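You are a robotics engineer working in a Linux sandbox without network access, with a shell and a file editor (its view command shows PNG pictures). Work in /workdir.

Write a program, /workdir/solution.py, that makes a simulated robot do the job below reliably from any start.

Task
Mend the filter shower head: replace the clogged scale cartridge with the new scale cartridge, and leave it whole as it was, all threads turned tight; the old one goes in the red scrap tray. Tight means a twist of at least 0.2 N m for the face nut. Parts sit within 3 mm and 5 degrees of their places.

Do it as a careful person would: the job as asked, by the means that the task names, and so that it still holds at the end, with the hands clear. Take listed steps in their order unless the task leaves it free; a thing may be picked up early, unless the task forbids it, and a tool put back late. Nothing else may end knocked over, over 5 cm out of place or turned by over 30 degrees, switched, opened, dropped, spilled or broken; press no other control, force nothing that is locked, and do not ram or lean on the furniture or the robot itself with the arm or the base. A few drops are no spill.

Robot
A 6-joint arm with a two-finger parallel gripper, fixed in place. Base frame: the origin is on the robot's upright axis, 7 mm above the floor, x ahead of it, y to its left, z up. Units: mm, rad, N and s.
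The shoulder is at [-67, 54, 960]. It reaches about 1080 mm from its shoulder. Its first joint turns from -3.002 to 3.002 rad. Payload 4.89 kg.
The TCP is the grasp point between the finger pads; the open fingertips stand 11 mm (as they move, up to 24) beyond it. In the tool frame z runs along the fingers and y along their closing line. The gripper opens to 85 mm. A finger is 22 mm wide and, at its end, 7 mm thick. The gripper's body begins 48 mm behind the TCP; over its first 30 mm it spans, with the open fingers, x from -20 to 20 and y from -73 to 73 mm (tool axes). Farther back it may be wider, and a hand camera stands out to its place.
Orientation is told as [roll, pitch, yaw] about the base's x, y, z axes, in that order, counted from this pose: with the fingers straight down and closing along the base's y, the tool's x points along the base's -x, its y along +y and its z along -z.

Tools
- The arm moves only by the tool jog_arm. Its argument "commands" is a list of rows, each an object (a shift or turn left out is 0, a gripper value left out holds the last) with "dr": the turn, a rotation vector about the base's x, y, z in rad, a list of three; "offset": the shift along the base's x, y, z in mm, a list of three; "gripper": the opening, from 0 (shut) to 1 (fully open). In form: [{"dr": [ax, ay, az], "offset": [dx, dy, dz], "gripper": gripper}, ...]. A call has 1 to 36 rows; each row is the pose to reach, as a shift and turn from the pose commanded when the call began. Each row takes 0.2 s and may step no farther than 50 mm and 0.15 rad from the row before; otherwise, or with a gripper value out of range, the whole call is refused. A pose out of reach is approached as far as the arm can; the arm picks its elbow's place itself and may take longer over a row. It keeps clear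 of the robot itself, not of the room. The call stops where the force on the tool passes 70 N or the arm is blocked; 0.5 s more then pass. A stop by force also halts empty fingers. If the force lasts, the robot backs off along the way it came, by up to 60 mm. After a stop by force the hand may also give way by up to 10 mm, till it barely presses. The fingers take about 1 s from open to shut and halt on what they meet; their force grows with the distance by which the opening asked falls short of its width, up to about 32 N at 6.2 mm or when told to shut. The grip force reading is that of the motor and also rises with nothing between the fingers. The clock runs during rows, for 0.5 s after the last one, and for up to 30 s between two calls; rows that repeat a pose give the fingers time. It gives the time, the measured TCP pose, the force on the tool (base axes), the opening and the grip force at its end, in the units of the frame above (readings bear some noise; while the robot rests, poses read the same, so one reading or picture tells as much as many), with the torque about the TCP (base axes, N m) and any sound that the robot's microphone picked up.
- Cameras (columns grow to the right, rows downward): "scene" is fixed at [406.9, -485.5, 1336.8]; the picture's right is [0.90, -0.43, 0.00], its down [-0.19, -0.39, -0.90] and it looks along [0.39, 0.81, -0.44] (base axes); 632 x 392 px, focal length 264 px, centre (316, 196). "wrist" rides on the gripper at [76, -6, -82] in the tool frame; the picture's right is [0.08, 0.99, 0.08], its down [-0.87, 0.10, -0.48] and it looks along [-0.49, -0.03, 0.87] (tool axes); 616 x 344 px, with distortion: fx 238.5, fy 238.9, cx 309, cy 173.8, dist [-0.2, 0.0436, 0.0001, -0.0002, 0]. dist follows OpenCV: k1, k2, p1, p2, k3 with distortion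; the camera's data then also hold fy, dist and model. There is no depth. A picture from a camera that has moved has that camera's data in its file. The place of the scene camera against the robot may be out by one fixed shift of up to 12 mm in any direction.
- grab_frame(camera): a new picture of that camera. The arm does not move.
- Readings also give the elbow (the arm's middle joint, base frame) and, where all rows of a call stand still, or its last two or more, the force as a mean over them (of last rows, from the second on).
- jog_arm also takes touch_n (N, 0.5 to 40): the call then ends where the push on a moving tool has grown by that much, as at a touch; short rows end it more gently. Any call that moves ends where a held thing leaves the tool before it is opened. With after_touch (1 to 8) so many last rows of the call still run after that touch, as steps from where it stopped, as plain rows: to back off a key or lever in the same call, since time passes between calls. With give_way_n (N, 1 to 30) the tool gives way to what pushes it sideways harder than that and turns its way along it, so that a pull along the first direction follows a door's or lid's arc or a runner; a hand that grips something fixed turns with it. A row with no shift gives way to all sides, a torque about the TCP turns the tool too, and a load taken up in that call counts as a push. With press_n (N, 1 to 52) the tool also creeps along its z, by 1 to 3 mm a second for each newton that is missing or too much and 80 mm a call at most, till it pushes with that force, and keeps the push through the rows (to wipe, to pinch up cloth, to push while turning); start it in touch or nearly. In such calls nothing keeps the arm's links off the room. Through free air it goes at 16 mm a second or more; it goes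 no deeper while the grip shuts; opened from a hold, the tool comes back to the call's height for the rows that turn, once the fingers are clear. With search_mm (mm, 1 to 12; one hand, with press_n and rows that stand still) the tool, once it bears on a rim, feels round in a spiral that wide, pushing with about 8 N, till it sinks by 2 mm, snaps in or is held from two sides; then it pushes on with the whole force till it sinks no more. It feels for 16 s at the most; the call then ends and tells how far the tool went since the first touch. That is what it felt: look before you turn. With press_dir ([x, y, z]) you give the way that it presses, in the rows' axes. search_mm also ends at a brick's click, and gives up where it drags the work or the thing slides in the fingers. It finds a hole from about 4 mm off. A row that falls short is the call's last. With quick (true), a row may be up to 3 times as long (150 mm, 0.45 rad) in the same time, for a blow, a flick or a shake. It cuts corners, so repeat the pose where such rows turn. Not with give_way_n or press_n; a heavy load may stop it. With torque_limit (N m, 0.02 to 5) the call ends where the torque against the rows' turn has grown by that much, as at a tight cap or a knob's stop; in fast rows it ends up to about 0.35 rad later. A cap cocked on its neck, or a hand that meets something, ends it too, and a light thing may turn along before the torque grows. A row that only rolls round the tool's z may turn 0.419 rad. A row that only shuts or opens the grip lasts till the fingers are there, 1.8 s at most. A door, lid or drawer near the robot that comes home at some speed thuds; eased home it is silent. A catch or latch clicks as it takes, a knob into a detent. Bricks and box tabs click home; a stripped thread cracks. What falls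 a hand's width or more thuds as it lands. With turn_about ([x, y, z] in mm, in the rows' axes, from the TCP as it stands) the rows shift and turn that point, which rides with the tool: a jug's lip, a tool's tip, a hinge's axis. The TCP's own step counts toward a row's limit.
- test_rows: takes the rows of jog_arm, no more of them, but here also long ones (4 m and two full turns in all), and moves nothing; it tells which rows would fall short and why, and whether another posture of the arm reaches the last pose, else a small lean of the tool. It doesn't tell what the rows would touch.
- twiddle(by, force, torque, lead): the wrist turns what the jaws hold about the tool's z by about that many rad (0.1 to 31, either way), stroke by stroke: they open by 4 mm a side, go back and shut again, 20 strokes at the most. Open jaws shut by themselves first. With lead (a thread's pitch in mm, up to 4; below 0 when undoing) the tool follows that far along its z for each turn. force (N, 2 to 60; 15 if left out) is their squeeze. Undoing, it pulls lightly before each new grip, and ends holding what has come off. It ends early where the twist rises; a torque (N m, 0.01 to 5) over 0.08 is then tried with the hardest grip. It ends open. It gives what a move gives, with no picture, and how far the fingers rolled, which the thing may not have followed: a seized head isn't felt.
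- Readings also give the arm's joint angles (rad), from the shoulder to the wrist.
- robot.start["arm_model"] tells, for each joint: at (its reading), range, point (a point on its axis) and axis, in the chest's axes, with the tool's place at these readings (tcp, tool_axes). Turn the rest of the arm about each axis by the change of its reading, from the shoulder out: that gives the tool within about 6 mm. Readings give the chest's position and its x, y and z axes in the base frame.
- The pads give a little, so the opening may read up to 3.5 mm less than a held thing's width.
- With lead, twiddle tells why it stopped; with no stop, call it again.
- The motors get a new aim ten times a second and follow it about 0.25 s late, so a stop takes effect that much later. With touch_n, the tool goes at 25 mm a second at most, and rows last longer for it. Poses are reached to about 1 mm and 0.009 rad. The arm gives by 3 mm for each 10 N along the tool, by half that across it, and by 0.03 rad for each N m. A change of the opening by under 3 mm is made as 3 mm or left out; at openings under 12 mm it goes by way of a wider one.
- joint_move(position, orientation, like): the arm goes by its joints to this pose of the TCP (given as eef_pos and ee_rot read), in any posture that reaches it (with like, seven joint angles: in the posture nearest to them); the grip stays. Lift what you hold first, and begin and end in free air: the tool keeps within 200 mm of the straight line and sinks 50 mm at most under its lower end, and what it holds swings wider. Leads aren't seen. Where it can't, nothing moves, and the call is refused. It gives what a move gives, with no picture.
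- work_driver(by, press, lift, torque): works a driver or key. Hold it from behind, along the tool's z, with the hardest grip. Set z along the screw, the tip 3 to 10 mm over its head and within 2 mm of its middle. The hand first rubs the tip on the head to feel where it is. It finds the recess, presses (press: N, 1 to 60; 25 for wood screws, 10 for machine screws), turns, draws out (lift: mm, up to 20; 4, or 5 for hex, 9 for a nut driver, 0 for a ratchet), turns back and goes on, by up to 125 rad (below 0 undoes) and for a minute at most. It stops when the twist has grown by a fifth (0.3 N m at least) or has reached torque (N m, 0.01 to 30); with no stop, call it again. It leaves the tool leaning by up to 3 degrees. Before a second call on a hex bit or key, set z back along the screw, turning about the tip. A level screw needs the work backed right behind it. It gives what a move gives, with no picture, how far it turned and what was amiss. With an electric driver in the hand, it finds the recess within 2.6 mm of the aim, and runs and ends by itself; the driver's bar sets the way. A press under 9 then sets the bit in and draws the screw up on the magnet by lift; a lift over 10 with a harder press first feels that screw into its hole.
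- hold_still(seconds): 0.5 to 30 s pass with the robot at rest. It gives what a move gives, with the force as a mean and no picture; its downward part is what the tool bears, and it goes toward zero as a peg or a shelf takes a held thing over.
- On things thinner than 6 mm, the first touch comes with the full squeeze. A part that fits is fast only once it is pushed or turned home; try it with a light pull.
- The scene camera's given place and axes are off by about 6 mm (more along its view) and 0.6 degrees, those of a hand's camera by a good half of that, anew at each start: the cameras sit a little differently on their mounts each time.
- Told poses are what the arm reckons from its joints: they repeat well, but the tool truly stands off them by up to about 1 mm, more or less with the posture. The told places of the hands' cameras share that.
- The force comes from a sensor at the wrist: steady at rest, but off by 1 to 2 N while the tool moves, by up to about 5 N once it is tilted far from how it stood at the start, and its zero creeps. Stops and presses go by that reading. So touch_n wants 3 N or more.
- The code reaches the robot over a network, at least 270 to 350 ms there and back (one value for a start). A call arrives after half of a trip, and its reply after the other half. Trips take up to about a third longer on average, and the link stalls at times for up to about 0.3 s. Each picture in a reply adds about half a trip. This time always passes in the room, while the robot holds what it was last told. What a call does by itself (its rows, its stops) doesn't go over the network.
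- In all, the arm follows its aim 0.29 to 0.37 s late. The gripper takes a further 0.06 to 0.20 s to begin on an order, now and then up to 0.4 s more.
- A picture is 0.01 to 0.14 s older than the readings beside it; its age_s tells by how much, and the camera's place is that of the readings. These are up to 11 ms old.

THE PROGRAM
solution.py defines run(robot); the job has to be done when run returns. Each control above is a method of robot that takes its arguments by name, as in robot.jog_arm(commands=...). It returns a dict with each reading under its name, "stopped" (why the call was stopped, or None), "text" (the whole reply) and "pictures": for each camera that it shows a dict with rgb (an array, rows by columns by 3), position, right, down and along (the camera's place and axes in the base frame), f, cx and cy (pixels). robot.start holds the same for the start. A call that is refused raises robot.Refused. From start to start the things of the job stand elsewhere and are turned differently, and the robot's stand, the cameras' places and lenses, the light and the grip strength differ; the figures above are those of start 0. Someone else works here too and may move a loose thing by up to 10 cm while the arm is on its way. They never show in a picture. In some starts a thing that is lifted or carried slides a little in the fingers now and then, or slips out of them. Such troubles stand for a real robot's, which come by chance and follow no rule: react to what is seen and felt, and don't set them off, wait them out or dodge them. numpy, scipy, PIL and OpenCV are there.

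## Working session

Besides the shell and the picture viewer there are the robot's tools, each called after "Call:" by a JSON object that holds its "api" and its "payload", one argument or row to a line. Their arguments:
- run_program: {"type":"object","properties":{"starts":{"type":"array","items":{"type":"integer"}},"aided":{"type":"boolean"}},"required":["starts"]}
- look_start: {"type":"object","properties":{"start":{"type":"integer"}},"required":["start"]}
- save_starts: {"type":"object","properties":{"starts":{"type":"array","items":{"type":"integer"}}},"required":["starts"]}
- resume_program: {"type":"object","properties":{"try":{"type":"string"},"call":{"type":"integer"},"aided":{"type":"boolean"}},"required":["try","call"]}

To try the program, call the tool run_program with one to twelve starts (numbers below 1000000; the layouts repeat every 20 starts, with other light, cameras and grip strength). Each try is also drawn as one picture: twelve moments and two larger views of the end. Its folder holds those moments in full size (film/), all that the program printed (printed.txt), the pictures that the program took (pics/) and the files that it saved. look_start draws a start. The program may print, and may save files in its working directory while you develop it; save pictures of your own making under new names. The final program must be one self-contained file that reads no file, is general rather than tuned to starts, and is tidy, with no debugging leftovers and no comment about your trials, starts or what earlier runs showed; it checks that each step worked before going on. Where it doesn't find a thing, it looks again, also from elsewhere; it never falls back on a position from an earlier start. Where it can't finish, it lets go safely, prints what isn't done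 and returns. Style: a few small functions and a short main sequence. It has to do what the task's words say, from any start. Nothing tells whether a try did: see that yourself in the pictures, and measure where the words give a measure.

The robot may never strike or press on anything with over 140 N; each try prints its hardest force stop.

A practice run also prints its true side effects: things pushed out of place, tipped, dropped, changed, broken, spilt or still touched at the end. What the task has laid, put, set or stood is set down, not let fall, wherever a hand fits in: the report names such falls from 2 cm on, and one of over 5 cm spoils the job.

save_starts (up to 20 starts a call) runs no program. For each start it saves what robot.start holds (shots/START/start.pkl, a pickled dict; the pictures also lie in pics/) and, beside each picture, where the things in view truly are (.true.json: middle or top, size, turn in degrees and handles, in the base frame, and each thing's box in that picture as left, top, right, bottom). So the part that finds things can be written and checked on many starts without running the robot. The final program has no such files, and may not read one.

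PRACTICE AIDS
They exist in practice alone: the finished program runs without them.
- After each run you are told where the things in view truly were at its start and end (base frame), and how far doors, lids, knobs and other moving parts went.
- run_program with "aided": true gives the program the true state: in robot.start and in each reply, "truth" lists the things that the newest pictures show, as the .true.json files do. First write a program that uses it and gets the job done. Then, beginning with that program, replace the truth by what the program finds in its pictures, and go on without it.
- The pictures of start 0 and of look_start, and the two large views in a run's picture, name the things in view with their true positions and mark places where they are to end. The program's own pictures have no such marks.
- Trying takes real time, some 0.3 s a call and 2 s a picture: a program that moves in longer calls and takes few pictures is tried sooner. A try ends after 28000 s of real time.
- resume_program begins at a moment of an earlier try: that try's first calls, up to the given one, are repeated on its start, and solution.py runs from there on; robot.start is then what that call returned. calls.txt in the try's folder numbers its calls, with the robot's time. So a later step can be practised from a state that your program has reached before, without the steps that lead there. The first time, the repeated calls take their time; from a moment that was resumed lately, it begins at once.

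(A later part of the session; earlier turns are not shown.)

```bash
cd /workdir && ls dev && cat dev/p1_const.py dev/p2_view.py
```

```text
aided.py
base.py
build.sh
cal.pkl
data.py
m0.png
m1.png
m2.png
p1_const.py
p2_view.py
p3_find.py
p4_hand.py
show.py
spy.py
t_cal.py
t_circ.py
t_col.py
t_hand.py
t_surv.py
trace.py
v1.png
v2.png
vis0.py
"""Replace the scale cartridge of the filter shower head.

The head is a stack of rings on an upright rod. They are taken off one by one, parked on the
table and put back in the leaflet's order. Lengths are in mm, angles in rad.
"""
from collections import namedtuple

import cv2
import numpy as np
from scipy import ndimage
from scipy.optimize import least_squares
from scipy.spatial.transform import Rotation

# A part shows as circles (radius, level along its axis, kind). A BORE is seen with the face,
# a FLANK where the side faces the camera, a RIM in both cases.
RIM, BORE, FLANK = range(3)
Part = namedtuple("Part", "name radius height seat shade circles")
Pose = namedtuple("Pose", "centre axis")


def ring(name, radius, height, seat, shade, bore=5.6, bevel=1.0):
    """seat: the underside's height over the table when fitted. shade: see shade_of, against the table."""
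    level = (height - bevel) / 2
    circles = (radius, level, RIM), (bore, level - bevel / 2, BORE), (radius, -level, FLANK)
    return Part(name, radius, height, seat, shade, circles)


NUT = ring("face nut", 15, 15, 82.5, (0.3, 0.04, -0.35))
PLATE = ring("spray plate", 29, 8, 74.5, (0.2, 0.0, -0.1))
SWIRL = ring("swirl disc", 29, 8, 66.5, (0.2, 0.32, -0.3))
BARREL = ring("filter barrel", 29, 36.5, 30, (0.15, 0.0, 0.25), bore=21.6, bevel=2.0)
CARBON = ring("carbon block", 21, 10, 56, (0.16, 0.0, -0.95))
SIEVE = ring("steel sieve", 21, 8, 48, (0.3, 0.02, -0.3))
OLD = ring("clogged scale cartridge", 21, 18, 30, (0.78, 0.02, -0.42))
NEW = ring("new scale cartridge", 21, 18, 30, (-0.6, 0.03, -0.2))
HEAD = Part("shower head", 29, 0, 0, None, ((29, 82, RIM), (29, 74.5, FLANK), (29, 66.5, FLANK)))

ROD_TOP = 97       # over the table
PITCH = 1.5        # of the nut's thread
TIGHT = 0.35       # N m
TRAVEL = 140       # TCP height over the table at which empty fingers clear the head
ROUGH_TABLE = 740  # only good enough to pick a bare place at which to feel for the table
SURVEY = [(450, 500), (450, 200), (450, -100), (750, -100), (750, 180), (690, 460)]
UP = np.array([0.0, 0.0, 1.0])
CELL = 3
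GRID = np.moveaxis(np.mgrid[100:1200:CELL, -600:900:CELL], 0, -1).astype(float)


class Failed(Exception):
    """The job cannot go on."""


class Retry(Exception):
    """A step went wrong; the part has to be found and taken anew."""


# ---------------------------------------------------------------- geometry

def unit(v):
    return v / (np.linalg.norm(v, axis=-1, keepdims=True) + 1e-12)


def distance(a, b):
    """Distance seen from above."""
    return np.linalg.norm(np.asarray(a)[..., :2] - np.asarray(b)[..., :2], axis=-1)


def at_height(xy, z):
    xy = np.asarray(xy, float)[..., :2]
    return np.concatenate([xy, np.full(xy.shape[:-1] + (1,), z)], axis=-1)


def disc(xy, radius, step):
    """Grid points within a radius of xy."""
    line = np.arange(-(radius // step), radius // step + 1) * step
    grid = np.stack(np.meshgrid(line, line), axis=-1).reshape(-1, 2)
    return grid[np.hypot(*grid.T) <= radius] + np.asarray(xy)[:2]


def spokes(axis, count):
    """Unit vectors evenly spread round an axis."""
    first = unit(np.cross(axis, [0.6, 0.5, -0.62]))
    angle = np.arange(count)[:, None] * 2 * np.pi / count
    return np.cos(angle) * first + np.sin(angle) * np.cross(axis, first)


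def tilt_of(axis):
    return np.arccos(min(1.0, abs(axis[2])))


def depth_in(mask):
    """For each cell of GRID, how far inside the mask it lies."""
    return ndimage.distance_transform_edt(np.pad(mask, 1))[1:-1, 1:-1] * CELL


def hand_rot(yaw, pitch):
    return Rotation.from_euler("xyz", [0, pitch, yaw])


def tip_reach(gap):
    """How far the fingertips stand beyond the TCP at this opening."""
    return np.interp(gap, [20, 30, 42, 50, 58, 66, 75, 85], [24, 23.5, 22.2, 20.9, 19.3, 17.3, 14.7, 10.8])


def hand_blocks(gap):
    """Corners of the fingers, knuckles and palm about the TCP; z is up, the camera lies toward -x."""
    half, tip = gap / 2, -tip_reach(gap)
    levels = [[(11, half, half + 8, tip), (12, half, half + 16, tip + 40)],
              [(17, half + 2, half + 28, tip + 38), (20, half / 2 + 8, half + 40, 52)],
              [(20, 0, 73, 48), (20, 0, 73, 60)]]
    return [np.array([[x * deep, side * y, z] for deep, inner, outer, z in block
                      for x in (-1, 1) for y in (inner, outer)])
            for block in levels for side in (-1, 1)]


# ---------------------------------------------------------------- pictures

def shade_of(rgb):
    """A colour as warmth, greenness and lightness; a colour cast only adds a constant to it."""
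    red, green, blue = np.moveaxis(np.log(rgb + 10), -1, 0)
    return np.stack([red - blue, green - (red + blue) / 2, (red + green + blue) / 3], axis=-1)


class View:
    """A wrist picture. mount is the correction (shift, turn) of the camera's place on the hand."""

    def __init__(self, picture, tcp, rot, gap, mount):
        self.picture, self.tcp, self.rot, self.gap = picture, tcp, rot, gap
        self.remount(mount)
        self.rgb = cv2.GaussianBlur(np.float32(picture["rgb"]), (0, 0), 0.9)
        grey = self.rgb.mean(axis=2, keepdims=True)
        self.vivid = grey + 2.5 * (self.rgb - grey)
        dx, dy = (cv2.Sobel(self.vivid, cv2.CV_32F, *way, scale=1 / 8) for way in ((1, 0), (0, 1)))
        power = (dx * dx + dy * dy).sum(axis=2)
        self.grain = np.percentile(power, 40) + 0.3
        doubled = np.dstack([(dx * dx - dy * dy).sum(axis=2), (2 * dx * dy).sum(axis=2)])
        self.edges = np.float32(doubled / (power + 6 * self.grain)[..., None])
        soft = cv2.GaussianBlur(np.dstack([dx, dy]), (0, 0), 1.0)
        self.slope = np.linalg.norm(soft, axis=2) / (grey[..., 0] + 40)
        self.open = np.ones(power.shape, np.float32)
        for block in hand_blocks(gap):
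            self.hide(tcp + rot.apply(block))

    def remount(self, mount):
        picture = self.picture
        self.origin = picture["position"] + self.rot.apply(mount[:3])
        turn = Rotation.from_rotvec(self.rot.apply(mount[3:]))
        self.axes = turn.apply([picture["right"], picture["down"], picture["along"]])

    def hide(self, corners):
        hull = cv2.convexHull(np.int32(self.project(corners).round()))
        cv2.fillPoly(self.open, [hull], 0)

    def project(self, points):
        picture = self.picture
        local = (points - self.origin) @ self.axes.T
        xy = np.clip(local[..., :2] / np.maximum(local[..., 2:], 1), -3, 3)
        r2 = (xy * xy).sum(axis=-1, keepdims=True)
        k1, k2 = picture["dist"][:2]
        return xy * (1 + k1 * r2 + k2 * r2 * r2) * [picture["f"], picture["fy"]] + [picture["cx"], picture["cy"]]

    def sample(self, image, pixels):
        """Interpolated values of an image of this view; 0 outside it."""
        where = [pixels[..., 1], pixels[..., 0]]
        if image.ndim == 2:
            return ndimage.map_coordinates(image, where, order=1)
        return np.stack([self.sample(layer, pixels) for layer in np.moveaxis(image, 2, 0)], axis=-1)

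    def shades(self, points):
        """The shade seen toward each point, and whether the point is in view."""
        pixels = self.project(points)
        return shade_of(self.sample(self.rgb, pixels)), self.sample(self.open, pixels) > 0.99

    def outline(self, part, centres, axis, count):
        """Pixels, normals and visibility of a part's circles, for one centre or many."""
        rims = [spokes(axis, count if radius > 10 else count // 2) for radius, _, _ in part.circles]
        radius, level, kind = np.repeat(part.circles, [len(rim) for rim in rims], axis=0).T
        out, centres = np.concatenate(rims), np.asarray(centres)[..., None, :]
        facing = unit(self.origin - centres) @ axis
        points = centres + radius[:, None] * out + (np.sign(facing) * level)[..., None] * axis
        pixels = self.project(points)
        normals = unit(self.project(points + 0.1 * np.cross(axis, out)) - pixels)[..., ::-1] * [1, -1]
        side = (unit(self.origin - points) * out).sum(axis=-1) > 0.05
        shown = (side & (kind != BORE)) | ((abs(facing) > 0.25) & (kind != FLANK))
        return pixels, normals, shown & (self.sample(self.open, pixels) > 0.99)


def match(views, part, centres, axis=UP, count=32):
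    """How well the pictures' edges follow a part's outline at each centre: 0 for clutter, up to 1."""
    if len(centres) > 3000:
        return np.concatenate([match(views, part, half, axis, count) for half in np.array_split(centres, 2)])
    total, weight = 0.0, count / 4
    for view in views:
        pixels, normals, shown = view.outline(part, centres, axis, count)
        nx, ny = normals[..., 0], normals[..., 1]
        edges = view.sample(view.edges, pixels)
        total += (shown * (edges[..., 0] * (nx * nx - ny * ny) + edges[..., 1] * 2 * nx * ny)).sum(axis=-1)
        weight += shown.sum(axis=-1)
    return total / weight


def edge_gaps(view, part, pose, width):
    """Find the edges near an outline; returns a function that gives a pose's distances to them."""
    pixels, normals, shown = view.outline(part, *pose, 96)
    steps = np.arange(-width - 1, width + 1.01, 0.25)
    profile = view.sample(view.vivid, pixels[:, None] + steps[:, None] * normals[:, None])
    power = (ndimage.gaussian_filter1d(profile, 2, axis=1, order=1, mode="nearest") ** 2).sum(axis=2) * 16
    peaks = (power == ndimage.maximum_filter1d(power, 5, axis=1)) & (abs(steps) <= width)
    power = power * peaks
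    best = np.argmax(power * np.exp(-2 * (steps / width) ** 2), axis=1)
    power = power[np.arange(len(best)), best]
    weight = shown * power / (power + 15 * view.grain)
    found = pixels + steps[best, None] * normals
    return lambda other: weight * ((view.outline(part, *other, 96)[0] - found) * normals).sum(axis=1)


def refine(views, part, pose, freedom):
    """Fit a pose to the edges, in as many of x, y, z and the two tilts as freedom says."""
    def moved(change):
        change = np.pad(change, (0, 5 - freedom))
        return Pose(pose.centre + change[:3], unit(pose.axis + change[3:] @ spokes(pose.axis, 4)[:2] / 30))

    change = np.zeros(freedom)
    for width in (3, 2, 1.5):
        gaps = [edge_gaps(view, part, moved(change), width) for view in views]
        change = least_squares(lambda c: np.concatenate([gap(moved(c)) for gap in gaps] + [0.1 * c]),
                               change, loss="cauchy", f_scale=0.5, xtol=1e-3, ftol=1e-4).x
    return moved(change)


def calibrate(views, xy, table):
    """Fit the camera's mount and the rod's place together to pictures of the whole head."""
    def poses(guess):
        for view in views:
            view.remount(guess[:6] * [1, 1, 1, 0.002, 0.002, 0.002])
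        foot = at_height(xy + guess[6:8], table)
        return {HEAD: Pose(foot, UP), NUT: Pose(foot + (NUT.seat + NUT.height / 2 + 1 + guess[8]) * UP, UP)}

    def misfit(guess):
        now = poses(guess)
        return np.concatenate([gap(now[part]) for part, gap in gaps] + [0.3 * guess])

    def offsets(guess):
        top = poses(guess)[HEAD].centre + NUT.seat * UP
        return np.concatenate([view.project(top) - pixel for view, pixel in zip(views, seen)] + [0.3 * guess])

    grid = disc(xy, 14, 0.8)
    seen = [view.project(at_height(grid[head_match([view], grid, table).argmax()], table + NUT.seat)) for view in views]
    guess = least_squares(offsets, np.zeros(9), loss="soft_l1").x
    for width in (3, 2.5, 2, 1.5):
        gaps = [(part, edge_gaps(view, part, pose, width)) for part, pose in poses(guess).items() for view in views]
        guess = least_squares(misfit, guess, loss="cauchy", f_scale=0.5, xtol=1e-3, ftol=1e-4).x
    return guess[:6] * [1, 1, 1, 0.002, 0.002, 0.002], poses(guess)[HEAD].centre[:2]


def head_match(views, places, table):
    nut = at_height(places, table + NUT.seat + NUT.height / 2 + 1)
    return (match(views, HEAD, at_height(places, table)) + match(views, NUT, nut)) / 2
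```

```bash
cd /workdir && cat dev/p3_find.py
```

```text
# ---------------------------------------------------------------- the arm

class Arm:
    """Moves the hand to poses in the base frame. The hand points down but for a pitch about its closing line."""

    def __init__(self, robot):
        self.robot = robot
        self.mount = np.zeros(6)
        self.note(robot.start)
        self.goal, self.yaw, self.pitch = self.pos, self.wound(), 0.0
        self.aim, self.aim_rot = self.pos, self.rot

    def note(self, reply):
        self.reply = reply
        self.pos = np.array(reply["eef_pos"], float)
        self.rot = Rotation.from_euler("xyz", reply["ee_rot"])
        self.gap = reply["finger_gap"]
        return reply["stopped"] or ""

    def wound(self):
        """The hand's yaw, counted past half a turn as the joints are wound."""
        joints, yaw = self.reply["joint angles"], self.reply["ee_rot"][2]
        return yaw + 2 * np.pi * round((joints[0] - joints[-1] - yaw) / (2 * np.pi))

    def move(self, place=None, yaw=None, pitch=None, step=40, gap=None, rest=0, **options):
        """Go straight there, by step mm a row; returns why the move was stopped, or ''."""
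        place = self.goal if place is None else np.array(place, float)
        yaw, pitch = self.yaw if yaw is None else yaw, self.pitch if pitch is None else pitch
        if abs(yaw - self.wound()) > 2.8:
            self.move(self.pos, (yaw + self.wound()) / 2)
        self.goal, self.yaw, self.pitch = place, yaw, pitch
        shift, turn = place - self.aim, (hand_rot(yaw, pitch) * self.aim_rot.inv()).as_rotvec()
        count = int(np.clip(np.ceil(max(np.linalg.norm(shift) / step, np.linalg.norm(turn) / 0.13)), 1, 36 - rest))
        grip = {} if gap is None else {"gripper": float(np.clip(gap / 85, 0, 1))}
        rows = [{"offset": (shift * share).tolist(), "dr": (turn * share).tolist(), **grip}
                for share in np.minimum(np.arange(1, count + rest + 1) / count, 1)]
        stopped = self.note(self.robot.jog_arm(commands=rows, **options))
        done = np.clip((self.pos - self.aim) @ shift / (shift @ shift + 1e-9), 0, 1) if stopped else 1
        self.track(self.aim + done * shift, Rotation.from_rotvec(done * turn) * self.aim_rot,
                   "measured" in stopped or "press_n" in options)
        return stopped

    def track(self, aim, aim_rot, reset):
        """Keep an estimate of the commanded pose, which rows count from and readings scatter about."""
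        miss, twist = self.pos - aim, (self.rot * aim_rot.inv()).as_rotvec()
        gain = 1 if reset or np.linalg.norm(miss) > 2 or np.linalg.norm(twist) > 0.03 else 0.3
        self.aim, self.aim_rot = aim + gain * miss, Rotation.from_rotvec(gain * twist) * aim_rot

    def rise(self, z, **options):
        return self.move(at_height(self.aim, max(z, self.pos[2])), **options)

    def feel(self, z, step=2, force=4):
        """Go down to height z or to a touch; returns why it stopped."""
        return self.move(at_height(self.goal, z), step=step, touch_n=force)

    def jaws(self, gap):
        self.move(self.aim, gap=gap, rest=2)

    def holds(self, part):
        return abs(self.gap - 2 * part.radius) < 3.5 and self.reply["grasp_force"] > 6

    def twiddle(self, **options):
        stopped = self.note(self.robot.twiddle(**options))
        self.goal, self.yaw = self.pos, self.wound()
        self.track(self.pos, self.rot, True)
        return stopped

    def reaches(self, places, yaw, pitch):
        turn = (hand_rot(yaw, pitch) * self.aim_rot.inv()).as_rotvec().tolist()
        rows = [{"offset": (place - self.aim).tolist(), "dr": turn} for place in places]
        return "would fall short" not in self.robot.test_rows(commands=rows)["text"]

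    def look(self):
        picture = self.robot.grab_frame(camera="wrist")["pictures"]["wrist"]
        return View(picture, self.pos, self.rot, self.gap, self.mount)


# ---------------------------------------------------------------- the bench

class Bench:
    """What is known of the table and the things on it."""

    def __init__(self):
        self.table = ROUGH_TABLE
        self.backdrop = None  # the table's shade
        self.top = None       # cells of GRID that lie on the table
        self.free = None      # of these, the cells that no fixed thing covers
        self.rod = None
        self.tray = None      # corners of the rim
        self.loose = {}       # where each part that is off the rod was last seen

    def seat(self, part):
        return Pose(at_height(self.rod, self.table + part.seat + part.height / 2), UP)

    def lying(self, part, xy):
        return Pose(at_height(xy, self.table + part.height / 2), UP)

    def on_rod(self, part, pose):
        low = pose.centre[2] - part.height / 2 < self.table + ROD_TOP
        return low and distance(pose.centre, self.rod) < (20 if part is BARREL else 4)

    def bare(self, views, places):
        """For each place, the share of views that show bare table there; NaN where none sees it."""
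        points, bare, count = at_height(places, self.table), 0.0, 0
        for view in views:
            shade, seen = view.shades(points)
            alike = (abs(shade - self.backdrop - [0.03, 0, -0.15]) < [0.19, 0.09, 0.7]).all(axis=-1)
            bare += seen & alike & (view.sample(view.slope, view.project(points)) < 0.06)
            count += seen
        return bare / np.where(count, count, np.nan)

    def red(self, views, places, level):
        """For each place, the share of views that show red at that level; NaN where none sees it."""
        red, count = 0.0, 0
        for view in views:
            shade, seen = view.shades(at_height(places, self.table + level))
            red += seen & ((shade - self.backdrop) @ [0.15, -1, 0] > 0.2)
            count += seen
        return red / np.where(count, count, np.nan)

    def chart(self, views):
        """Learn the table's shade and extent and what covers it."""
        middle = at_height(disc(np.mean(SURVEY, axis=0) + [60, 0], 300, 10), self.table)
        shades = [shade[seen] for shade, seen in (view.shades(middle) for view in views)]
        self.backdrop = np.median(np.concatenate(shades), axis=0)
        labels, _ = ndimage.label(self.bare(views, GRID) > 0.55)
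        self.free = labels == np.bincount(labels[labels > 0], minlength=2)[1:].argmax() + 1
        if self.free.sum() * CELL ** 2 < 1e5:
            raise Failed("the table was not found")
        hull = cv2.convexHull(cv2.findNonZero(np.uint8(self.free)))
        self.top = cv2.fillPoly(np.zeros(self.free.shape, np.uint8), [hull], 1) > 0

    def find_tray(self, views):
        labels, _ = ndimage.label(ndimage.binary_fill_holes(self.red(views, GRID, 24) > 0.7))
        areas = np.bincount(labels.ravel()) * CELL ** 2
        for label in np.flatnonzero((areas > 7000) & (areas < 17000)):
            box = cv2.minAreaRect(np.float32(GRID[labels == label]))
            if self.top[labels == label].mean() > 0.5 and np.allclose(sorted(box[1]), [100, 122], atol=22):
                self.tray = cv2.boxPoints(box).astype(float)
                return True
        return False

    def obstacles(self, part, xy):
        """The tops (x, y, z) of what stands near xy, but for the part itself."""
        depth = depth_in(self.top & ~self.free)
        fixed = depth > 7
        board = np.where(depth > 24, 36, 8)
        tops = np.where(distance(GRID, self.rod) < 190, board, np.minimum(5 * depth, 150))
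        things = [np.column_stack([GRID[fixed], self.table + tops[fixed]]),
                  at_height(disc(self.rod, 32, 4), self.table + NUT.seat),
                  at_height(disc(self.rod, 8, 4), self.table + ROD_TOP),
                  at_height(np.concatenate(np.linspace(self.tray, np.roll(self.tray, 1, axis=0), 30)), self.table + 26)]
        things += [at_height(disc(pose.centre, other.radius + 1, 4), pose.centre[2] + other.height / 2)
                   for other, pose in self.loose.items() if other is not part]
        things = np.concatenate(things)
        return things[distance(things, xy) < 200]

    def parking(self, part, near, taken):
        """A roomy place near a point, away from the head, the table's edge and the other things."""
        wishes = [(depth_in(self.free), 75), (depth_in(self.top), 170), (distance(GRID, self.rod), 135),
                  (distance(GRID, self.tray.mean(axis=0)), 145), (880 - distance(GRID, [0, 0]), 0)]
        others = [pose.centre for other, pose in self.loose.items() if other is not part]
        wishes += [(distance(GRID, place), 100) for place in others + taken]
        cost = distance(GRID, near) + sum(10 * np.maximum(wanted - room, 0) for room, wanted in wishes)
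        return GRID[self.free][cost[self.free].argmin()]


# ---------------------------------------------------------------- finding things

def look_at(arm, bench, xy, height=TRAVEL, yaw=0.0):
    """A picture of a place, with the open, empty hand that high over the table."""
    if arm.pos[2] < bench.table + TRAVEL - 5:
        arm.rise(bench.table + TRAVEL)
    arm.move(at_height(xy, bench.table + height) - [0.3 * (height - TRAVEL), 0, 0], yaw, 0.0, gap=85, rest=1)
    if arm.gap < 83:
        arm.jaws(85)
    return arm.look()


def overview(arm, bench):
    arm.rise(bench.table + 300, gap=85)
    views = []
    for xy in SURVEY:
        arm.move(at_height(xy, bench.table + 410), 0.0, 0.0)
        views.append(arm.look())
    return views


def looks_like(bench, views, part, pose):
    """Whether the face at this pose has the part's shade rather than that of another of its size."""
    spread = (part.radius + part.circles[1][0]) / 2 + np.array([-2, 0, 2])[:, None, None]
    view = max(views, key=lambda v: abs(unit(v.origin - pose.centre) @ pose.axis))
    face = pose.centre + np.sign((view.origin - pose.centre) @ pose.axis) * pose.axis * part.height / 2
    shade, seen = view.shades(face + spread * spokes(pose.axis, 32))
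    if not seen.any():
        return False
    shade = np.median(shade[seen], axis=0) - bench.backdrop
    rivals = next((group for group in ((PLATE, SWIRL), (CARBON, SIEVE, OLD, NEW)) if part in group), (part,))
    off = {other: np.linalg.norm((shade - other.shade) / [0.15, 0.08, 0.35]) for other in rivals}
    return off[part] < min(3.5, min(off.values()) + 0.5)


def best_fit(bench, views, part, centres, axis=UP, freedom=2, least=0.6):
    """The part's pose near one of these centres, or None where the pictures do not show it."""
    for other, pose in bench.loose.items():
        if other is not part:
            inside = (distance(centres, pose.centre) < 12) & (centres[:, 2] < pose.centre[2] + other.height / 2)
            centres = centres[~inside]
    scores = match(views, part, centres, axis)
    for _ in range(4):
        if scores.max(initial=0) < least - 0.15:
            break
        centre = centres[scores.argmax()]
        pose = refine(views, part, Pose(centre, axis), freedom)
        if match(views, part, *pose) > least and looks_like(bench, views, part, pose):
            return pose
        scores[np.linalg.norm(centres - centre, axis=1) < 10] = 0
    return None


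def find_flat(bench, views, part, xy, radius):
    return best_fit(bench, views, part, bench.lying(part, disc(xy, radius, 1.5)).centre)


def find_on_rod(bench, views, part):
    lifts = np.arange(0, ROD_TOP - part.seat, 1.0)
    return best_fit(bench, views, part, bench.seat(part).centre + lifts[:, None] * UP, freedom=3, least=0.45)


def find_tumbled(bench, views, part, xy, radius):
    """Look for the part at any tilt and height: its shape in the first view, its depth in the others."""
    first, guesses = views[0], []
    centres = at_height(disc(xy, radius, 3), bench.table + 20)
    for index in range(100):
        rise, turn = (index + 0.5) / 100, 2.4 * index
        axis = np.append(np.sqrt(1 - rise ** 2) * np.array([np.cos(turn), np.sin(turn)]), rise)
        scores = match([first], part, centres, axis, 20)
        ray = unit(first.origin - centres[scores.argmax()])
        line = centres[scores.argmax()] + np.arange(-20, 90, 2)[:, None] * ray
        scores = match(views, part, line, axis)
        guesses.append((scores.max(), Pose(line[scores.argmax()], axis)))
    guesses.sort(key=lambda guess: -guess[0])
    poses = [refine(views, part, refine(views, part, pose, 5), 5) for _, pose in guesses[:8]]
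    pose = max(poses, key=lambda p: match(views, part, *p))
    return best_fit(bench, views, part, pose.centre[None], pose.axis, 5, least=0.5)


def suspects(bench, views, part, near):
    """Places at which a stray part may lie: new marks on the table first, then on the other things."""
    marks = (depth_in(bench.free) > 4) & (bench.bare(views, GRID) < 0.4)
    marks &= ~(depth_in(~(bench.red(views, GRID, 15) > 0.5)) < 12)
    others = {other: pose.centre for other, pose in bench.loose.items() if other is not part}
    for other, centre in others.items():
        marks &= distance(GRID, centre) > other.radius + 8
    labels, count = ndimage.label(ndimage.binary_opening(ndimage.binary_fill_holes(marks)))
    blobs = [GRID[labels == label] for label in range(1, count + 1)]
    places = [blob.mean(axis=0) for blob in blobs if len(blob) * CELL ** 2 > 200]
    places.sort(key=lambda place: distance(place, near))
    handle = unit(GRID[~bench.free & (distance(GRID, bench.rod) < 150)].mean(axis=0) - bench.rod)
    rest = [bench.rod + reach * handle for reach in (0, 60, 120)] + [bench.tray.mean(axis=0), *others.values()]
    return places[:4] + sorted(rest, key=lambda place: distance(place, near))[:4]


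def search(arm, bench, part, near):
    """Find a part that is not where it was: round that place first, then all over the table."""
    for wide in (False, True):
        views = overview(arm, bench) if wide else [
            look_at(arm, bench, near[:2] + shift, 290) for shift in ([-110, 0], [0, -90], [0, 90])]
        bench.find_tray(views)
        for place in suspects(bench, views, part, near):
            views = [look_at(arm, bench, place[:2] + shift, 175) for shift in ([-10, 0], [35, -70], [35, 70])]
            pose = find_flat(bench, views, part, place, 50)
            for first in range(3):
                pose = pose or find_tumbled(bench, views[first:] + views[:first], part, place, 55)
            if pose:
                return pose, views
    raise Failed(f"the {part.name} was not found")


def locate(arm, bench, part):
    """Where the part is now, and the views that show it."""
    near = bench.loose.get(part, bench.seat(part)).centre
    views = [look_at(arm, bench, near)]
    pose = find_on_rod(bench, views, part) if distance(near, bench.rod) < 25 else find_flat(bench, views, part, near, 25)
    if not pose:
        print(f"The {part.name} is not where it was; looking for it.")
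        pose, views = search(arm, bench, part, near)
    bench.loose[part] = pose
    return pose, views


def top_of(arm, bench, part, above=6):
    """Feel the height over the table of the top of a part on the rod, from a little above it."""
    gap = 2 * part.radius - 13
    clear = bench.table + part.seat + part.height + tip_reach(gap)
    arm.move(at_height(bench.rod, clear + above))
    arm.jaws(gap)
    arm.feel(clear - 4)
    height = arm.pos[2] - tip_reach(arm.gap) - bench.table
    arm.rise(arm.pos[2] + 5)
    return height


def find_head(arm, bench, views):
    """Find the rod, the table's height beside it and the camera's true place on the hand."""
    places = GRID[bench.top & (depth_in(~bench.free) > 20) & (distance(GRID, [0, 0]) < 1020)]
    scores = head_match(views, places, bench.table)
    for _ in range(4):
        place = places[scores.argmax()]
        scores[distance(places, place) < 30] = 0
        view, around = look_at(arm, bench, place, 290), disc(place, 20, 1)
        closer = head_match([view], around, bench.table)
        if closer.max() > 0.47:
            break
    else:
        raise Failed("the shower head was not found")
    bench.rod = around[closer.argmax()]
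    views = views + [view] + [look_at(arm, bench, bench.rod, yaw=yaw) for yaw in (-1.5, 1.5, 0.0)]
    views = [view for view in views if view.shades(at_height(disc(bench.rod, 45, 9), bench.table + 80))[1].all()]
    arm.mount, bench.rod = calibrate(views, bench.rod, bench.table)
    error = top_of(arm, bench, PLATE, 8) - NUT.seat
    if abs(error) > 3.5:
        raise Failed("the spray plate was not felt where it was seen")
    bench.table += error
    arm.mount, bench.rod = calibrate(views, bench.rod, bench.table)


def survey(arm, bench):
    """Find the table, the head, the tray and the new cartridge."""
    views = overview(arm, bench)
    bench.chart(views)
    room = np.minimum(depth_in(bench.free), 130) - 0.1 * distance(GRID, np.mean(SURVEY, axis=0))
    arm.move(at_height(GRID.reshape(-1, 2)[room.argmax()], bench.table + 300), gap=20)
    arm.move(at_height(arm.goal, bench.table + 75))
    if not arm.feel(bench.table - 20, step=3):
        raise Failed("the table was not felt")
    bench.table = arm.pos[2] - tip_reach(arm.gap)
    arm.rise(bench.table + 290)
    bench.chart(views)
    find_head(arm, bench, views)
    for shift in ([0, 0], [0, -200], [0, 200], [-200, 0]):
        views.append(look_at(arm, bench, bench.rod + shift, 300))
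        for view in views:
            view.remount(arm.mount)
        bench.chart(views)
        new = best_fit(bench, views, NEW, bench.lying(NEW, GRID[depth_in(bench.top & ~bench.free) > 12]).centre)
        if bench.find_tray(views) and new:
            break
    else:
        raise Failed("the red tray was not found" if new else "the new cartridge was not found")
    bench.loose[NEW] = new
    movable = (distance(GRID, new.centre) < 34) | (depth_in(~(bench.red(views, GRID, 10) > 0.3)) < 15)
    bench.free = ~ndimage.binary_opening(~(bench.free | movable & bench.top), iterations=3)
```

```bash
cd /workdir && cat dev/p4_hand.py; cat dev/spy.py; cat dev/data.py; cat dev/build.sh
```

```text
# ---------------------------------------------------------------- handling parts

def grip_place(bench, part, pose, rot):
    """The TCP's place for a grip across a part, with the fingertips just short of what it lies on."""
    inset = 8 if tilt_of(pose.axis) > 0.8 else min(part.height / 2 - 1.4, 5)
    up = rot.apply(UP)
    corner = pose.centre[2] - inset * up[2] - 11 * np.hypot(*up[:2])
    return pose.centre + (tip_reach(2 * part.radius - 1) - inset) * up + max(0, bench.table + 1.2 - corner) * UP


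def clearance(obstacles, tcp, rot, gap):
    """The least distance of the hand and its camera from the obstacles."""
    edges = [np.linspace(block[:4], block[4:], 5) for block in hand_blocks(gap)]
    camera = np.mgrid[-110:-30:25, -25:26:25, 62:63].reshape(3, -1).T
    body = 42 * spokes(UP, 12) + 75 * UP
    tips = [[0, side * gap / 2, -tip_reach(gap)] for side in (-1, 1)]
    hand = tcp + rot.apply(np.concatenate([np.reshape(edges, (-1, 3)), camera, body, tips]))
    over = np.maximum(hand[:, None, 2] - obstacles[:, 2], 0)
    return np.hypot(distance(hand[:, None], obstacles), over).min(initial=100)


def choose_grip(arm, bench, part, pose, shunned):
    """Yaw, pitch and opening for a grip that is in reach and clear of the things around."""
    tilt, axis = tilt_of(pose.axis), pose.axis * np.copysign(1, pose.axis[2])
    if tilt > 0.3:
        heading = np.arctan2(axis[1], axis[0])
        leans = [min(tilt, 0.55), 0.25, 0.0] + ([-0.55] if tilt > 1.4 else [])
        ways = [(heading + turns * np.pi, lean * (-1) ** turns) for turns in (-1, 0, 1) for lean in leans]
    else:
        ways = [(yaw, pitch) for yaw in np.arange(-12, 13) * np.pi / 12 for pitch in (0.0, -0.3, 0.3)]
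    obstacles, options = bench.obstacles(part, pose.centre), []
    bearing = np.arctan2(pose.centre[1], pose.centre[0])
    for yaw, pitch in ways:
        rot = hand_rot(yaw, pitch)
        tcp = grip_place(bench, part, pose, rot)
        cost = 0.5 * abs(yaw) + 15 * tilt_of(rot.inv().apply(axis)) + 10 * sum(abs(yaw - old) < 0.4 for old in shunned)
        for slack in (16, 8) if abs(yaw - bearing) < 2.7 else ():
            gap = 2 * part.radius + slack
            options.append((cost - 0.1 * slack - 2 * min(clearance(obstacles, tcp, rot, gap), 10), yaw, pitch, gap))
    for _, yaw, pitch, gap in sorted(options)[:80]:
        tcp = grip_place(bench, part, pose, hand_rot(yaw, pitch))
        if arm.reaches([at_height(tcp, bench.table + TRAVEL), tcp], yaw, pitch):
            return yaw, pitch, gap
    raise Failed(f"the {part.name} is out of reach")


def check_held(arm, bench, part):
    bench.loose[part] = bench.lying(part, arm.pos)
    if not arm.holds(part):
        raise Retry(f"The {part.name} is not in the fingers.")


def carry(arm, bench, part, place, yaw=None, pitch=None, step=20, **options):
    arm.move(place, yaw, pitch, step, **options)
    check_held(arm, bench, part)


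def close_on(arm, bench, part, pose):
    """Shut the fingers on a part; returns its pose in the hand's frame."""
    arm.jaws(2 * part.radius - 6)
    check_held(arm, bench, part)
    back = arm.rot.inv()
    return Pose(back.apply(pose.centre - arm.pos) * [1, 0, 1], unit(back.apply(pose.axis) * [1, 0, 1]))


def see_in_hand(arm, bench, part, grip):
    """Measure how the part lies in the fingers; returns that pose and the view past the part."""
    view = arm.look()
    centre, axis = arm.pos + arm.rot.apply(grip.centre), arm.rot.apply(grip.axis)
    steady = refine([view], part, Pose(centre, axis), 2 if part is NUT else 5)
    centres = centre + arm.rot.apply(np.mgrid[-12:13, 0:1, -12:9:2].reshape(3, -1).T)
    guesses = []
    for pitch in np.arange(-5, 6) * 0.12:
        turned = (arm.rot * hand_rot(0, pitch)).apply(grip.axis)
        scores = match([view], part, centres, turned)
        guesses.append((scores.max(), Pose(centres[scores.argmax()], turned)))
    slid = refine([view], part, max(guesses, key=lambda guess: guess[0])[1], 5)
    pose = slid if match([view], part, *slid, 96) > match([view], part, *steady, 96) + 0.1 else steady
    rim = pose.centre + (part.radius + 3) * spokes(pose.axis, 24)
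    view.hide(np.concatenate([rim + side * pose.axis * (part.height / 2 + 1) for side in (-1, 1)]))
    axis = arm.rot.inv().apply(pose.axis)
    return Pose(arm.rot.inv().apply(pose.centre - arm.pos), axis * np.copysign(1, axis[2])), view


def tcp_for(part, grip, rot, xy, floor):
    """The TCP's place at which the held part's middle is over xy and its lowest point at height floor."""
    tilt = tilt_of(rot.apply(grip.axis))
    return at_height(xy, floor + part.radius * np.sin(tilt) + part.height / 2 * np.cos(tilt)) - rot.apply(grip.centre)


def lift_clear(arm, bench, part, grip, **options):
    """Lift the held part until it passes over the rod."""
    z = tcp_for(part, grip, arm.rot, arm.pos, bench.table + ROD_TOP + 14)[2]
    carry(arm, bench, part, at_height(arm.goal, max(z, arm.pos[2])), **options)
    return arm.pos[2] > z - 5


def let_go(arm, bench, part):
    arm.jaws(2 * part.radius + 12)
    arm.rise(bench.table + TRAVEL)


def unscrew(arm, bench):
    """Turn the nut off its thread; it ends held. Returns its pose in the hand."""
    last, force = None, 30
    for _ in range(8):
        top = top_of(arm, bench, NUT, 18)
        if last is not None and top < last + 0.8:
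            force = 60
        last = top
        arm.jaws(2 * NUT.radius + 12)
        arm.move(at_height(bench.rod, bench.table + top - 12.5 + tip_reach(2 * NUT.radius)), step=5)
        stopped = arm.twiddle(by=-31, force=force, lead=-PITCH)
        if "come off" in stopped or "left the tool" in stopped:
            return Pose(-21 * UP, UP)
    raise Failed("the face nut did not come off")


def take_from_rod(arm, bench, part, pose):
    if part is NUT:
        grip = unscrew(arm, bench)
    else:
        seat = bench.seat(part)
        pose = seat if np.linalg.norm(pose.centre - seat.centre) < 4 else pose
        tcp = grip_place(bench, part, pose, hand_rot(0, 0))
        arm.move(at_height(tcp, bench.table + TRAVEL), 0.0, 0.0, gap=2 * part.radius + 14)
        arm.feel(tcp[2], step=5, force=6)
        grip = close_on(arm, bench, part, pose)
    if not any(lift_clear(arm, bench, part, grip, step=5, touch_n=force) for force in (15, 35)):
        let_go(arm, bench, part)
        raise Retry(f"The {part.name} does not lift off the rod.")
    return grip


def take_from_table(arm, bench, part, pose, views, shunned):
    yaw, pitch, gap = choose_grip(arm, bench, part, pose, shunned)
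    rot = hand_rot(yaw, pitch)
    tcp = grip_place(bench, part, pose, rot)
    arm.move(at_height(tcp, max(bench.table + TRAVEL, tcp[2] + 50)), yaw, pitch, gap=gap)
    arm.move(tcp + (22 + part.height / 2 + part.radius * np.sin(tilt_of(pose.axis))) * UP, step=25)
    close = arm.look()
    if not best_fit(bench, [close], part, at_height(disc(pose.centre, 3, 1), pose.centre[2]), pose.axis, least=0.35):
        raise Retry(f"The {part.name} has moved.")
    pose = refine(views + [close], part, pose, 5)
    flat = bench.lying(part, pose.centre)
    if tilt_of(pose.axis) < 0.07 and abs(pose.centre[2] - flat.centre[2]) < 2.5:
        pose = refine([close], part, flat, 2)
    tcp = grip_place(bench, part, pose, rot)
    arm.move(at_height(tcp, arm.goal[2]))
    arm.feel(tcp[2], step=4, force=5)
    if arm.pos[2] > tcp[2] + 2.5:
        shunned.append(yaw)
        raise Retry(f"The fingers met something beside the {part.name}.")
    shunned.append(yaw)
    grip = close_on(arm, bench, part, pose)
    shunned.pop()
    carry(arm, bench, part, tcp + 20 * UP, step=10)
    return see_in_hand(arm, bench, part, grip)[0]


def lower(arm, bench, part, grip, xy, floor, is_clear):
    """Set the held part down at xy, as level as the hand can hold it, unless the place looks wrong."""
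    pitch = float(np.clip(-np.arctan2(grip.axis[0], grip.axis[2]), -0.55, 0.55))
    carry(arm, bench, part, tcp_for(part, grip, hand_rot(0, pitch), xy, bench.table + ROD_TOP + 14), 0.0, pitch)
    for height in (45, 8):
        grip, view = see_in_hand(arm, bench, part, grip)
        if not is_clear(view):
            return False
        pitch = float(np.clip(-np.arctan2(grip.axis[0], grip.axis[2]), -0.55, 0.55))
        carry(arm, bench, part, tcp_for(part, grip, hand_rot(0, pitch), xy, floor + height), 0.0, pitch)
    down = arm.goal[2] - 8
    for _ in range(2):
        arm.feel(down - 8)
        if arm.pos[2] < down + 1.5:
            break
    check_held(arm, bench, part)
    let_go(arm, bench, part)
    bench.loose[part] = Pose(at_height(xy, floor + part.height / 2), UP)
    return True


def park(arm, bench, part, grip):
    """Lay the held part on a bare place of the table."""
    taken = []
    for _ in range(8):
        lift_clear(arm, bench, part, grip)
        spot = bench.parking(part, bench.rod, taken)
        around = disc(spot, part.radius + 20, 3)
        if lower(arm, bench, part, grip, spot, bench.table, lambda view: np.mean(bench.bare([view], around) == 0) < 0.06):
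            return
        taken.append(spot)
    raise Failed(f"no bare place was found for the {part.name}")


def see_tray(arm, bench):
    """Look where the tray stands now; the hand keeps what it holds. Returns the view that shows it."""
    last = bench.tray.mean(axis=0)
    for shift in ([0, 0], [-100, 0], [0, 110], [0, -110], [100, 0], [-200, 0]):
        arm.move(at_height(last + shift - [20, 0], bench.table + 250), 0.0, 0.0, step=25)
        view = arm.look()
        if bench.find_tray([view]) and view.shades(at_height(bench.tray, bench.table + 24))[1].all():
            return view
    raise Failed("the red tray was not found")


def scrap(arm, bench, part, grip):
    """Lay the held part in the red tray and see that it lies there."""
    for _ in range(4):
        lift_clear(arm, bench, part, grip)
        spot = bench.tray.mean(axis=0)
        around = disc(spot, 36, 3)
        if lower(arm, bench, part, grip, spot, bench.table + 4,
                 lambda view: np.mean(bench.red([view], around, 4) == 0) < 0.04):
            break
        lift_clear(arm, bench, part, grip)
        see_tray(arm, bench)
    else:
        raise Failed("the red tray was not found")
    view = see_tray(arm, bench)
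    inside = at_height(disc(bench.tray.mean(axis=0), 36, 1.5), bench.table + 4 + part.height / 2)
    if not best_fit(bench, [view], part, inside, least=0.45):
        raise Retry(f"The {part.name} is not seen in the tray.")


def slide_on(arm, bench, part, grip):
    """Thread the held part on the rod and lower it until it bears; returns how far over its seat it is."""
    level = hand_rot(0, 0)
    lift_clear(arm, bench, part, grip)
    carry(arm, bench, part, tcp_for(part, grip, level, bench.rod, bench.table + ROD_TOP + 14), 0.0, 0.0)
    grip = check_square(arm, bench, part, see_in_hand(arm, bench, part, grip)[0])
    seated = tcp_for(part, Pose(grip.centre, UP), level, bench.rod, bench.table + part.seat)
    mouth = (CARBON.seat + CARBON.height if part is BARREL else ROD_TOP) - part.seat
    carry(arm, bench, part, seated + (mouth + 5) * UP, step=10)
    if arm.feel(seated[2] + mouth - 4, step=1.2) and arm.holds(part):
        arm.move(arm.aim, rest=3, press_n=8, search_mm=3)
    for force in (5, 8, 12):
        check_held(arm, bench, part)
        arm.goal = arm.aim
        if arm.pos[2] > seated[2] + 12:
            arm.feel(seated[2] + 4, step=4, force=force)
        arm.feel(seated[2] - 3, step=1.5, force=force)
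        if arm.pos[2] - seated[2] < (11.5 if part is NUT else 1.5):
            break
    check_held(arm, bench, part)
    return arm.pos[2] - seated[2]


def check_square(arm, bench, part, grip):
    """A part that lies askew or on the very fingertips is laid down, to be taken anew."""
    overlap = tip_reach(arm.gap) + grip.centre[2] + part.height / 2
    if tilt_of(grip.axis) > 0.05 or abs(grip.centre[0]) > 7 or not 2 < overlap < part.height + 1:
        park(arm, bench, part, grip)
        raise Retry(f"The {part.name} did not lie square in the fingers.")
    return grip


def fit(arm, bench, part, grip):
    """Put the held part on its seat and feel that it is down."""
    check_square(arm, bench, part, grip)
    if slide_on(arm, bench, part, grip) > (12.5 if part is NUT else 3):
        park(arm, bench, part, grip)
        raise Retry(f"The {part.name} did not go down the rod.")
    arm.jaws(2 * part.radius + 12)
    if part is NUT:
        tighten(arm, bench)
    error = top_of(arm, bench, part, 12) - part.seat - part.height
    arm.rise(bench.table + TRAVEL)
    if abs(error) > 1.8:
        raise Retry(f"The {part.name} stands {error:.1f} mm off its seat.")
    del bench.loose[part]


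def tighten(arm, bench):
    """Screw the nut down, then measure the twist that it holds."""
    for _ in range(8):
        top = top_of(arm, bench, NUT, 18)
        arm.jaws(2 * NUT.radius + 12)
        arm.move(at_height(bench.rod, bench.table + top - 10 + tip_reach(2 * NUT.radius)), step=5)
        if "twist" not in arm.twiddle(by=31, force=30, lead=PITCH, torque=TIGHT):
            continue
        slack = arm.reply["ft_torque"][2]
        arm.jaws(0)
        arm.move(arm.aim, arm.yaw - 0.1, rest=2, torque_limit=0.3)
        twist = slack - arm.reply["ft_torque"][2]
        arm.yaw = arm.wound()
        arm.jaws(2 * NUT.radius + 12)
        if twist > 0.26:
            print(f"The face nut holds {twist:.2f} N m.")
            return
    raise Retry("The face nut does not come tight.")


def shift(arm, bench, part, deliver):
    """Take a part from wherever it is and deliver it, anew after a slip or a miss."""
    shunned = []
    for _ in range(8):
        try:
            pose, views = locate(arm, bench, part)
            if bench.on_rod(part, pose):
                grip = take_from_rod(arm, bench, part, pose)
            else:
                grip = take_from_table(arm, bench, part, pose, views, shunned)
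            return deliver(arm, bench, part, grip)
        except Retry as trouble:
            print(trouble)
    raise Failed(f"the {part.name} could not be moved")


def withdraw(arm, bench):
    """Set down whatever is still held and take the hand away."""
    if arm.gap > 10 and arm.reply["grasp_force"] > 6:
        arm.goal = arm.aim
        arm.feel(bench.table + 10, step=4)
        arm.jaws(arm.gap + 12)
    arm.rise(bench.table + TRAVEL + 40)


def run(robot):
    arm, bench = Arm(robot), Bench()
    stack = [SIEVE, CARBON, BARREL, SWIRL, PLATE, NUT]
    steps = [(part, park) for part in reversed(stack)] + [(OLD, scrap)] + [(part, fit) for part in [NEW] + stack]
    try:
        survey(arm, bench)
        while steps:
            shift(arm, bench, *steps[0])
            steps.pop(0)
        print("The shower head is mended.")
    except (Failed, robot.Refused) as reason:
        print(f"Stopped: {reason}. Not done:", ", ".join(f"{step.__name__} {part.name}" for part, step in steps))
    withdraw(arm, bench)

# ---- development logger (not part of the final program) ----
import pickle as _pk, sys as _sys
class _Spy:
    def __init__(s, r):
        s._r=r; s.start=r.start; s.Refused=r.Refused; s._last=r.start; s._n=0; s._f=open('log.txt','w')
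    def __getattr__(s,name):
        fn=getattr(s._r,name)
        def call(**kw):
            r=fn(**kw); s._n+=1
            f=_sys._getframe(1); st=[]; part=''
            while f and f.f_code.co_name not in('run',):
                st+=[f.f_code.co_name] if f.f_code.co_name not in ('g','move','look','<listcomp>','<genexpr>','shift') else []; p=f.f_locals.get('part')
                if p is not None and not part: part=getattr(p,'name','')
                f=f.f_back
            tag='<'.join(st[:3])+':'+part.replace(' ','_')
            if name=='grab_frame':
                _pk.dump(dict(pic=list(r['pictures'].values())[0],truth=r.get('truth'),tag=tag,state={k:v for k,v in s._last.items() if k not in('pictures','truth')}),open(f's{s._n:03d}.pkl','wb'))
                t=[(x.get('centre'),x.get('tilt')) for x in r.get('truth') or [] if x['name']==part]
                print(s._n,tag,'PIC',*t,file=s._f,flush=True)
            elif 'eef_pos' in r:
                s._last=r
                ex={k:v for k,v in r.items() if not k.startswith('stopped') and k not in('stopped','text','clock','eef_pos','ee_rot','wrist_force','mean force','ft_torque','finger_gap','grasp_force','joint angles','elbow','chest position','chest axes','truth','pictures',"joints allow a turn about the tool's z of")}
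                print(s._n,tag,name[:3],r['clock'],r['eef_pos'],r['ee_rot'],'F',r.get('mean force',r['wrist_force']),'Tz',r['ft_torque'][2],'g',r['finger_gap'],r['grasp_force'],(r['stopped'] or '').replace('the force on the tool changed by as much as was asked','TOUCH').split('; the commanded')[0],ex or '',file=s._f,flush=True)
            return r
        return call
_run=run
def run(robot):
    global print
    spy=_Spy(robot)
    import builtins
    def print(*a,**k):
        builtins.print(*a,**k)
        if 'file' not in k: builtins.print('##',*a,file=spy._f,flush=True)
    _run(spy)
def _note(name,fmt):
    f=globals()[name]
    def g(*a,**k):
        r=f(*a,**k); print('#>',name,fmt(r,*a),file=a[0].robot._f,flush=True); return r
    globals()[name]=g
if 'see_in_hand' in globals():
    _note('see_in_hand',lambda r,*a:f"{a[2].name} {r[0].centre.round(1)} {np.degrees(r[0].axis[:2]).round(1)} was {a[3].centre.round(1)}")
    _note('locate',lambda r,*a:f"{a[2].name} {r[0].centre.round(1)} {r[0].axis.round(2)} m={match(r[1],a[2],*r[0]):.2f}")
    _note('top_of',lambda r,*a:f"{a[2].name} {r-a[2].seat-a[2].height:.2f}")
    _note('slide_on',lambda r,*a:f"{a[2].name} {r}")
    _note('choose_grip',lambda r,*a:f"{a[2].name} {np.round(r,2)}")
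    _note('survey',lambda r,*a:(_pk.dump((a[0].mount,{k:(v if k!='loose' else {}) for k,v in vars(a[1]).items()}),open('bench.pk','wb')),a[0].mount.round(3),a[1].rod,a[1].table,a[1].tray.mean(0)))
import glob,pickle,time,os,sys
for _f in sorted(glob.glob('/workdir/dev/p[0-9]_*.py')): exec(compile(open(_f).read(),_f,'exec'))
np.set_printoptions(precision=2,suppress=True,linewidth=200)
PARTS={p.name:p for p in (NUT,PLATE,SWIRL,BARREL,CARBON,SIEVE,OLD,NEW)}
def shots(R): return [dict(pickle.load(open(f,'rb')),file=f) for f in sorted(glob.glob(R+'/s*.pkl'))]
def mk(d,mount=np.zeros(6)):
    s=d['state']; return View(d['pic'],np.array(s['eef_pos']),Rotation.from_euler('xyz',s['ee_rot']),s['finger_gap'],mount)
def tru(d,n):
    t=[t for t in d['truth'] if t['name']==n]; return t[0] if t else None
def draw(v,items=(),crop=None,size=300):
    K=4; im=cv2.resize(v.picture['rgb'][...,::-1],None,fx=K,fy=K,interpolation=cv2.INTER_CUBIC)
    cs,_=cv2.findContours(cv2.resize(np.uint8(v.open<.5),None,fx=K,fy=K),cv2.RETR_LIST,cv2.CHAIN_APPROX_SIMPLE); cv2.drawContours(im,cs,-1,(0,255,255),2)
    for part,pose in items:
        px,n,sh=v.outline(part,*pose,48)
        for p in px[sh]: cv2.circle(im,tuple(np.int32((p+.5)*K)),2 if crop is not None else 3,(0,0,255),-1)
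    if crop is None: return cv2.resize(im,(616,344),interpolation=cv2.INTER_AREA)
    c=(px.min(0)+px.max(0))/2; k=int(np.ptp(px,axis=0).max()*crop*K)
    return cv2.resize(cv2.getRectSubPix(im,(k,k),tuple((c+.5)*K)),(size,size),interpolation=cv2.INTER_AREA)
def sheet(ims,cols,out='/workdir/dev/v1.png'):
    ims=list(ims)
    while len(ims)%cols: ims.append(ims[0]*0)
    cv2.imwrite(out,np.vstack([np.hstack(ims[i:i+cols]) for i in range(0,len(ims),cols)]))
def table_z(R):
    import re
    for l in open(R+'/log.txt'):
        if 'TOUCH' in l:
            return float(re.search(r'\[.*?, .*?, (.*?)\]',l).group(1))-tip_reach(float(re.search(r' g (\S+)',l).group(1)))-82.5
RUNS=sorted(glob.glob('/workdir/runs/00[78]_*'))
cd /workdir; cat dev/p[0-9]_*.py "$@" > solution.py; python3 -m py_compile solution.py && wc -l solution.py
```

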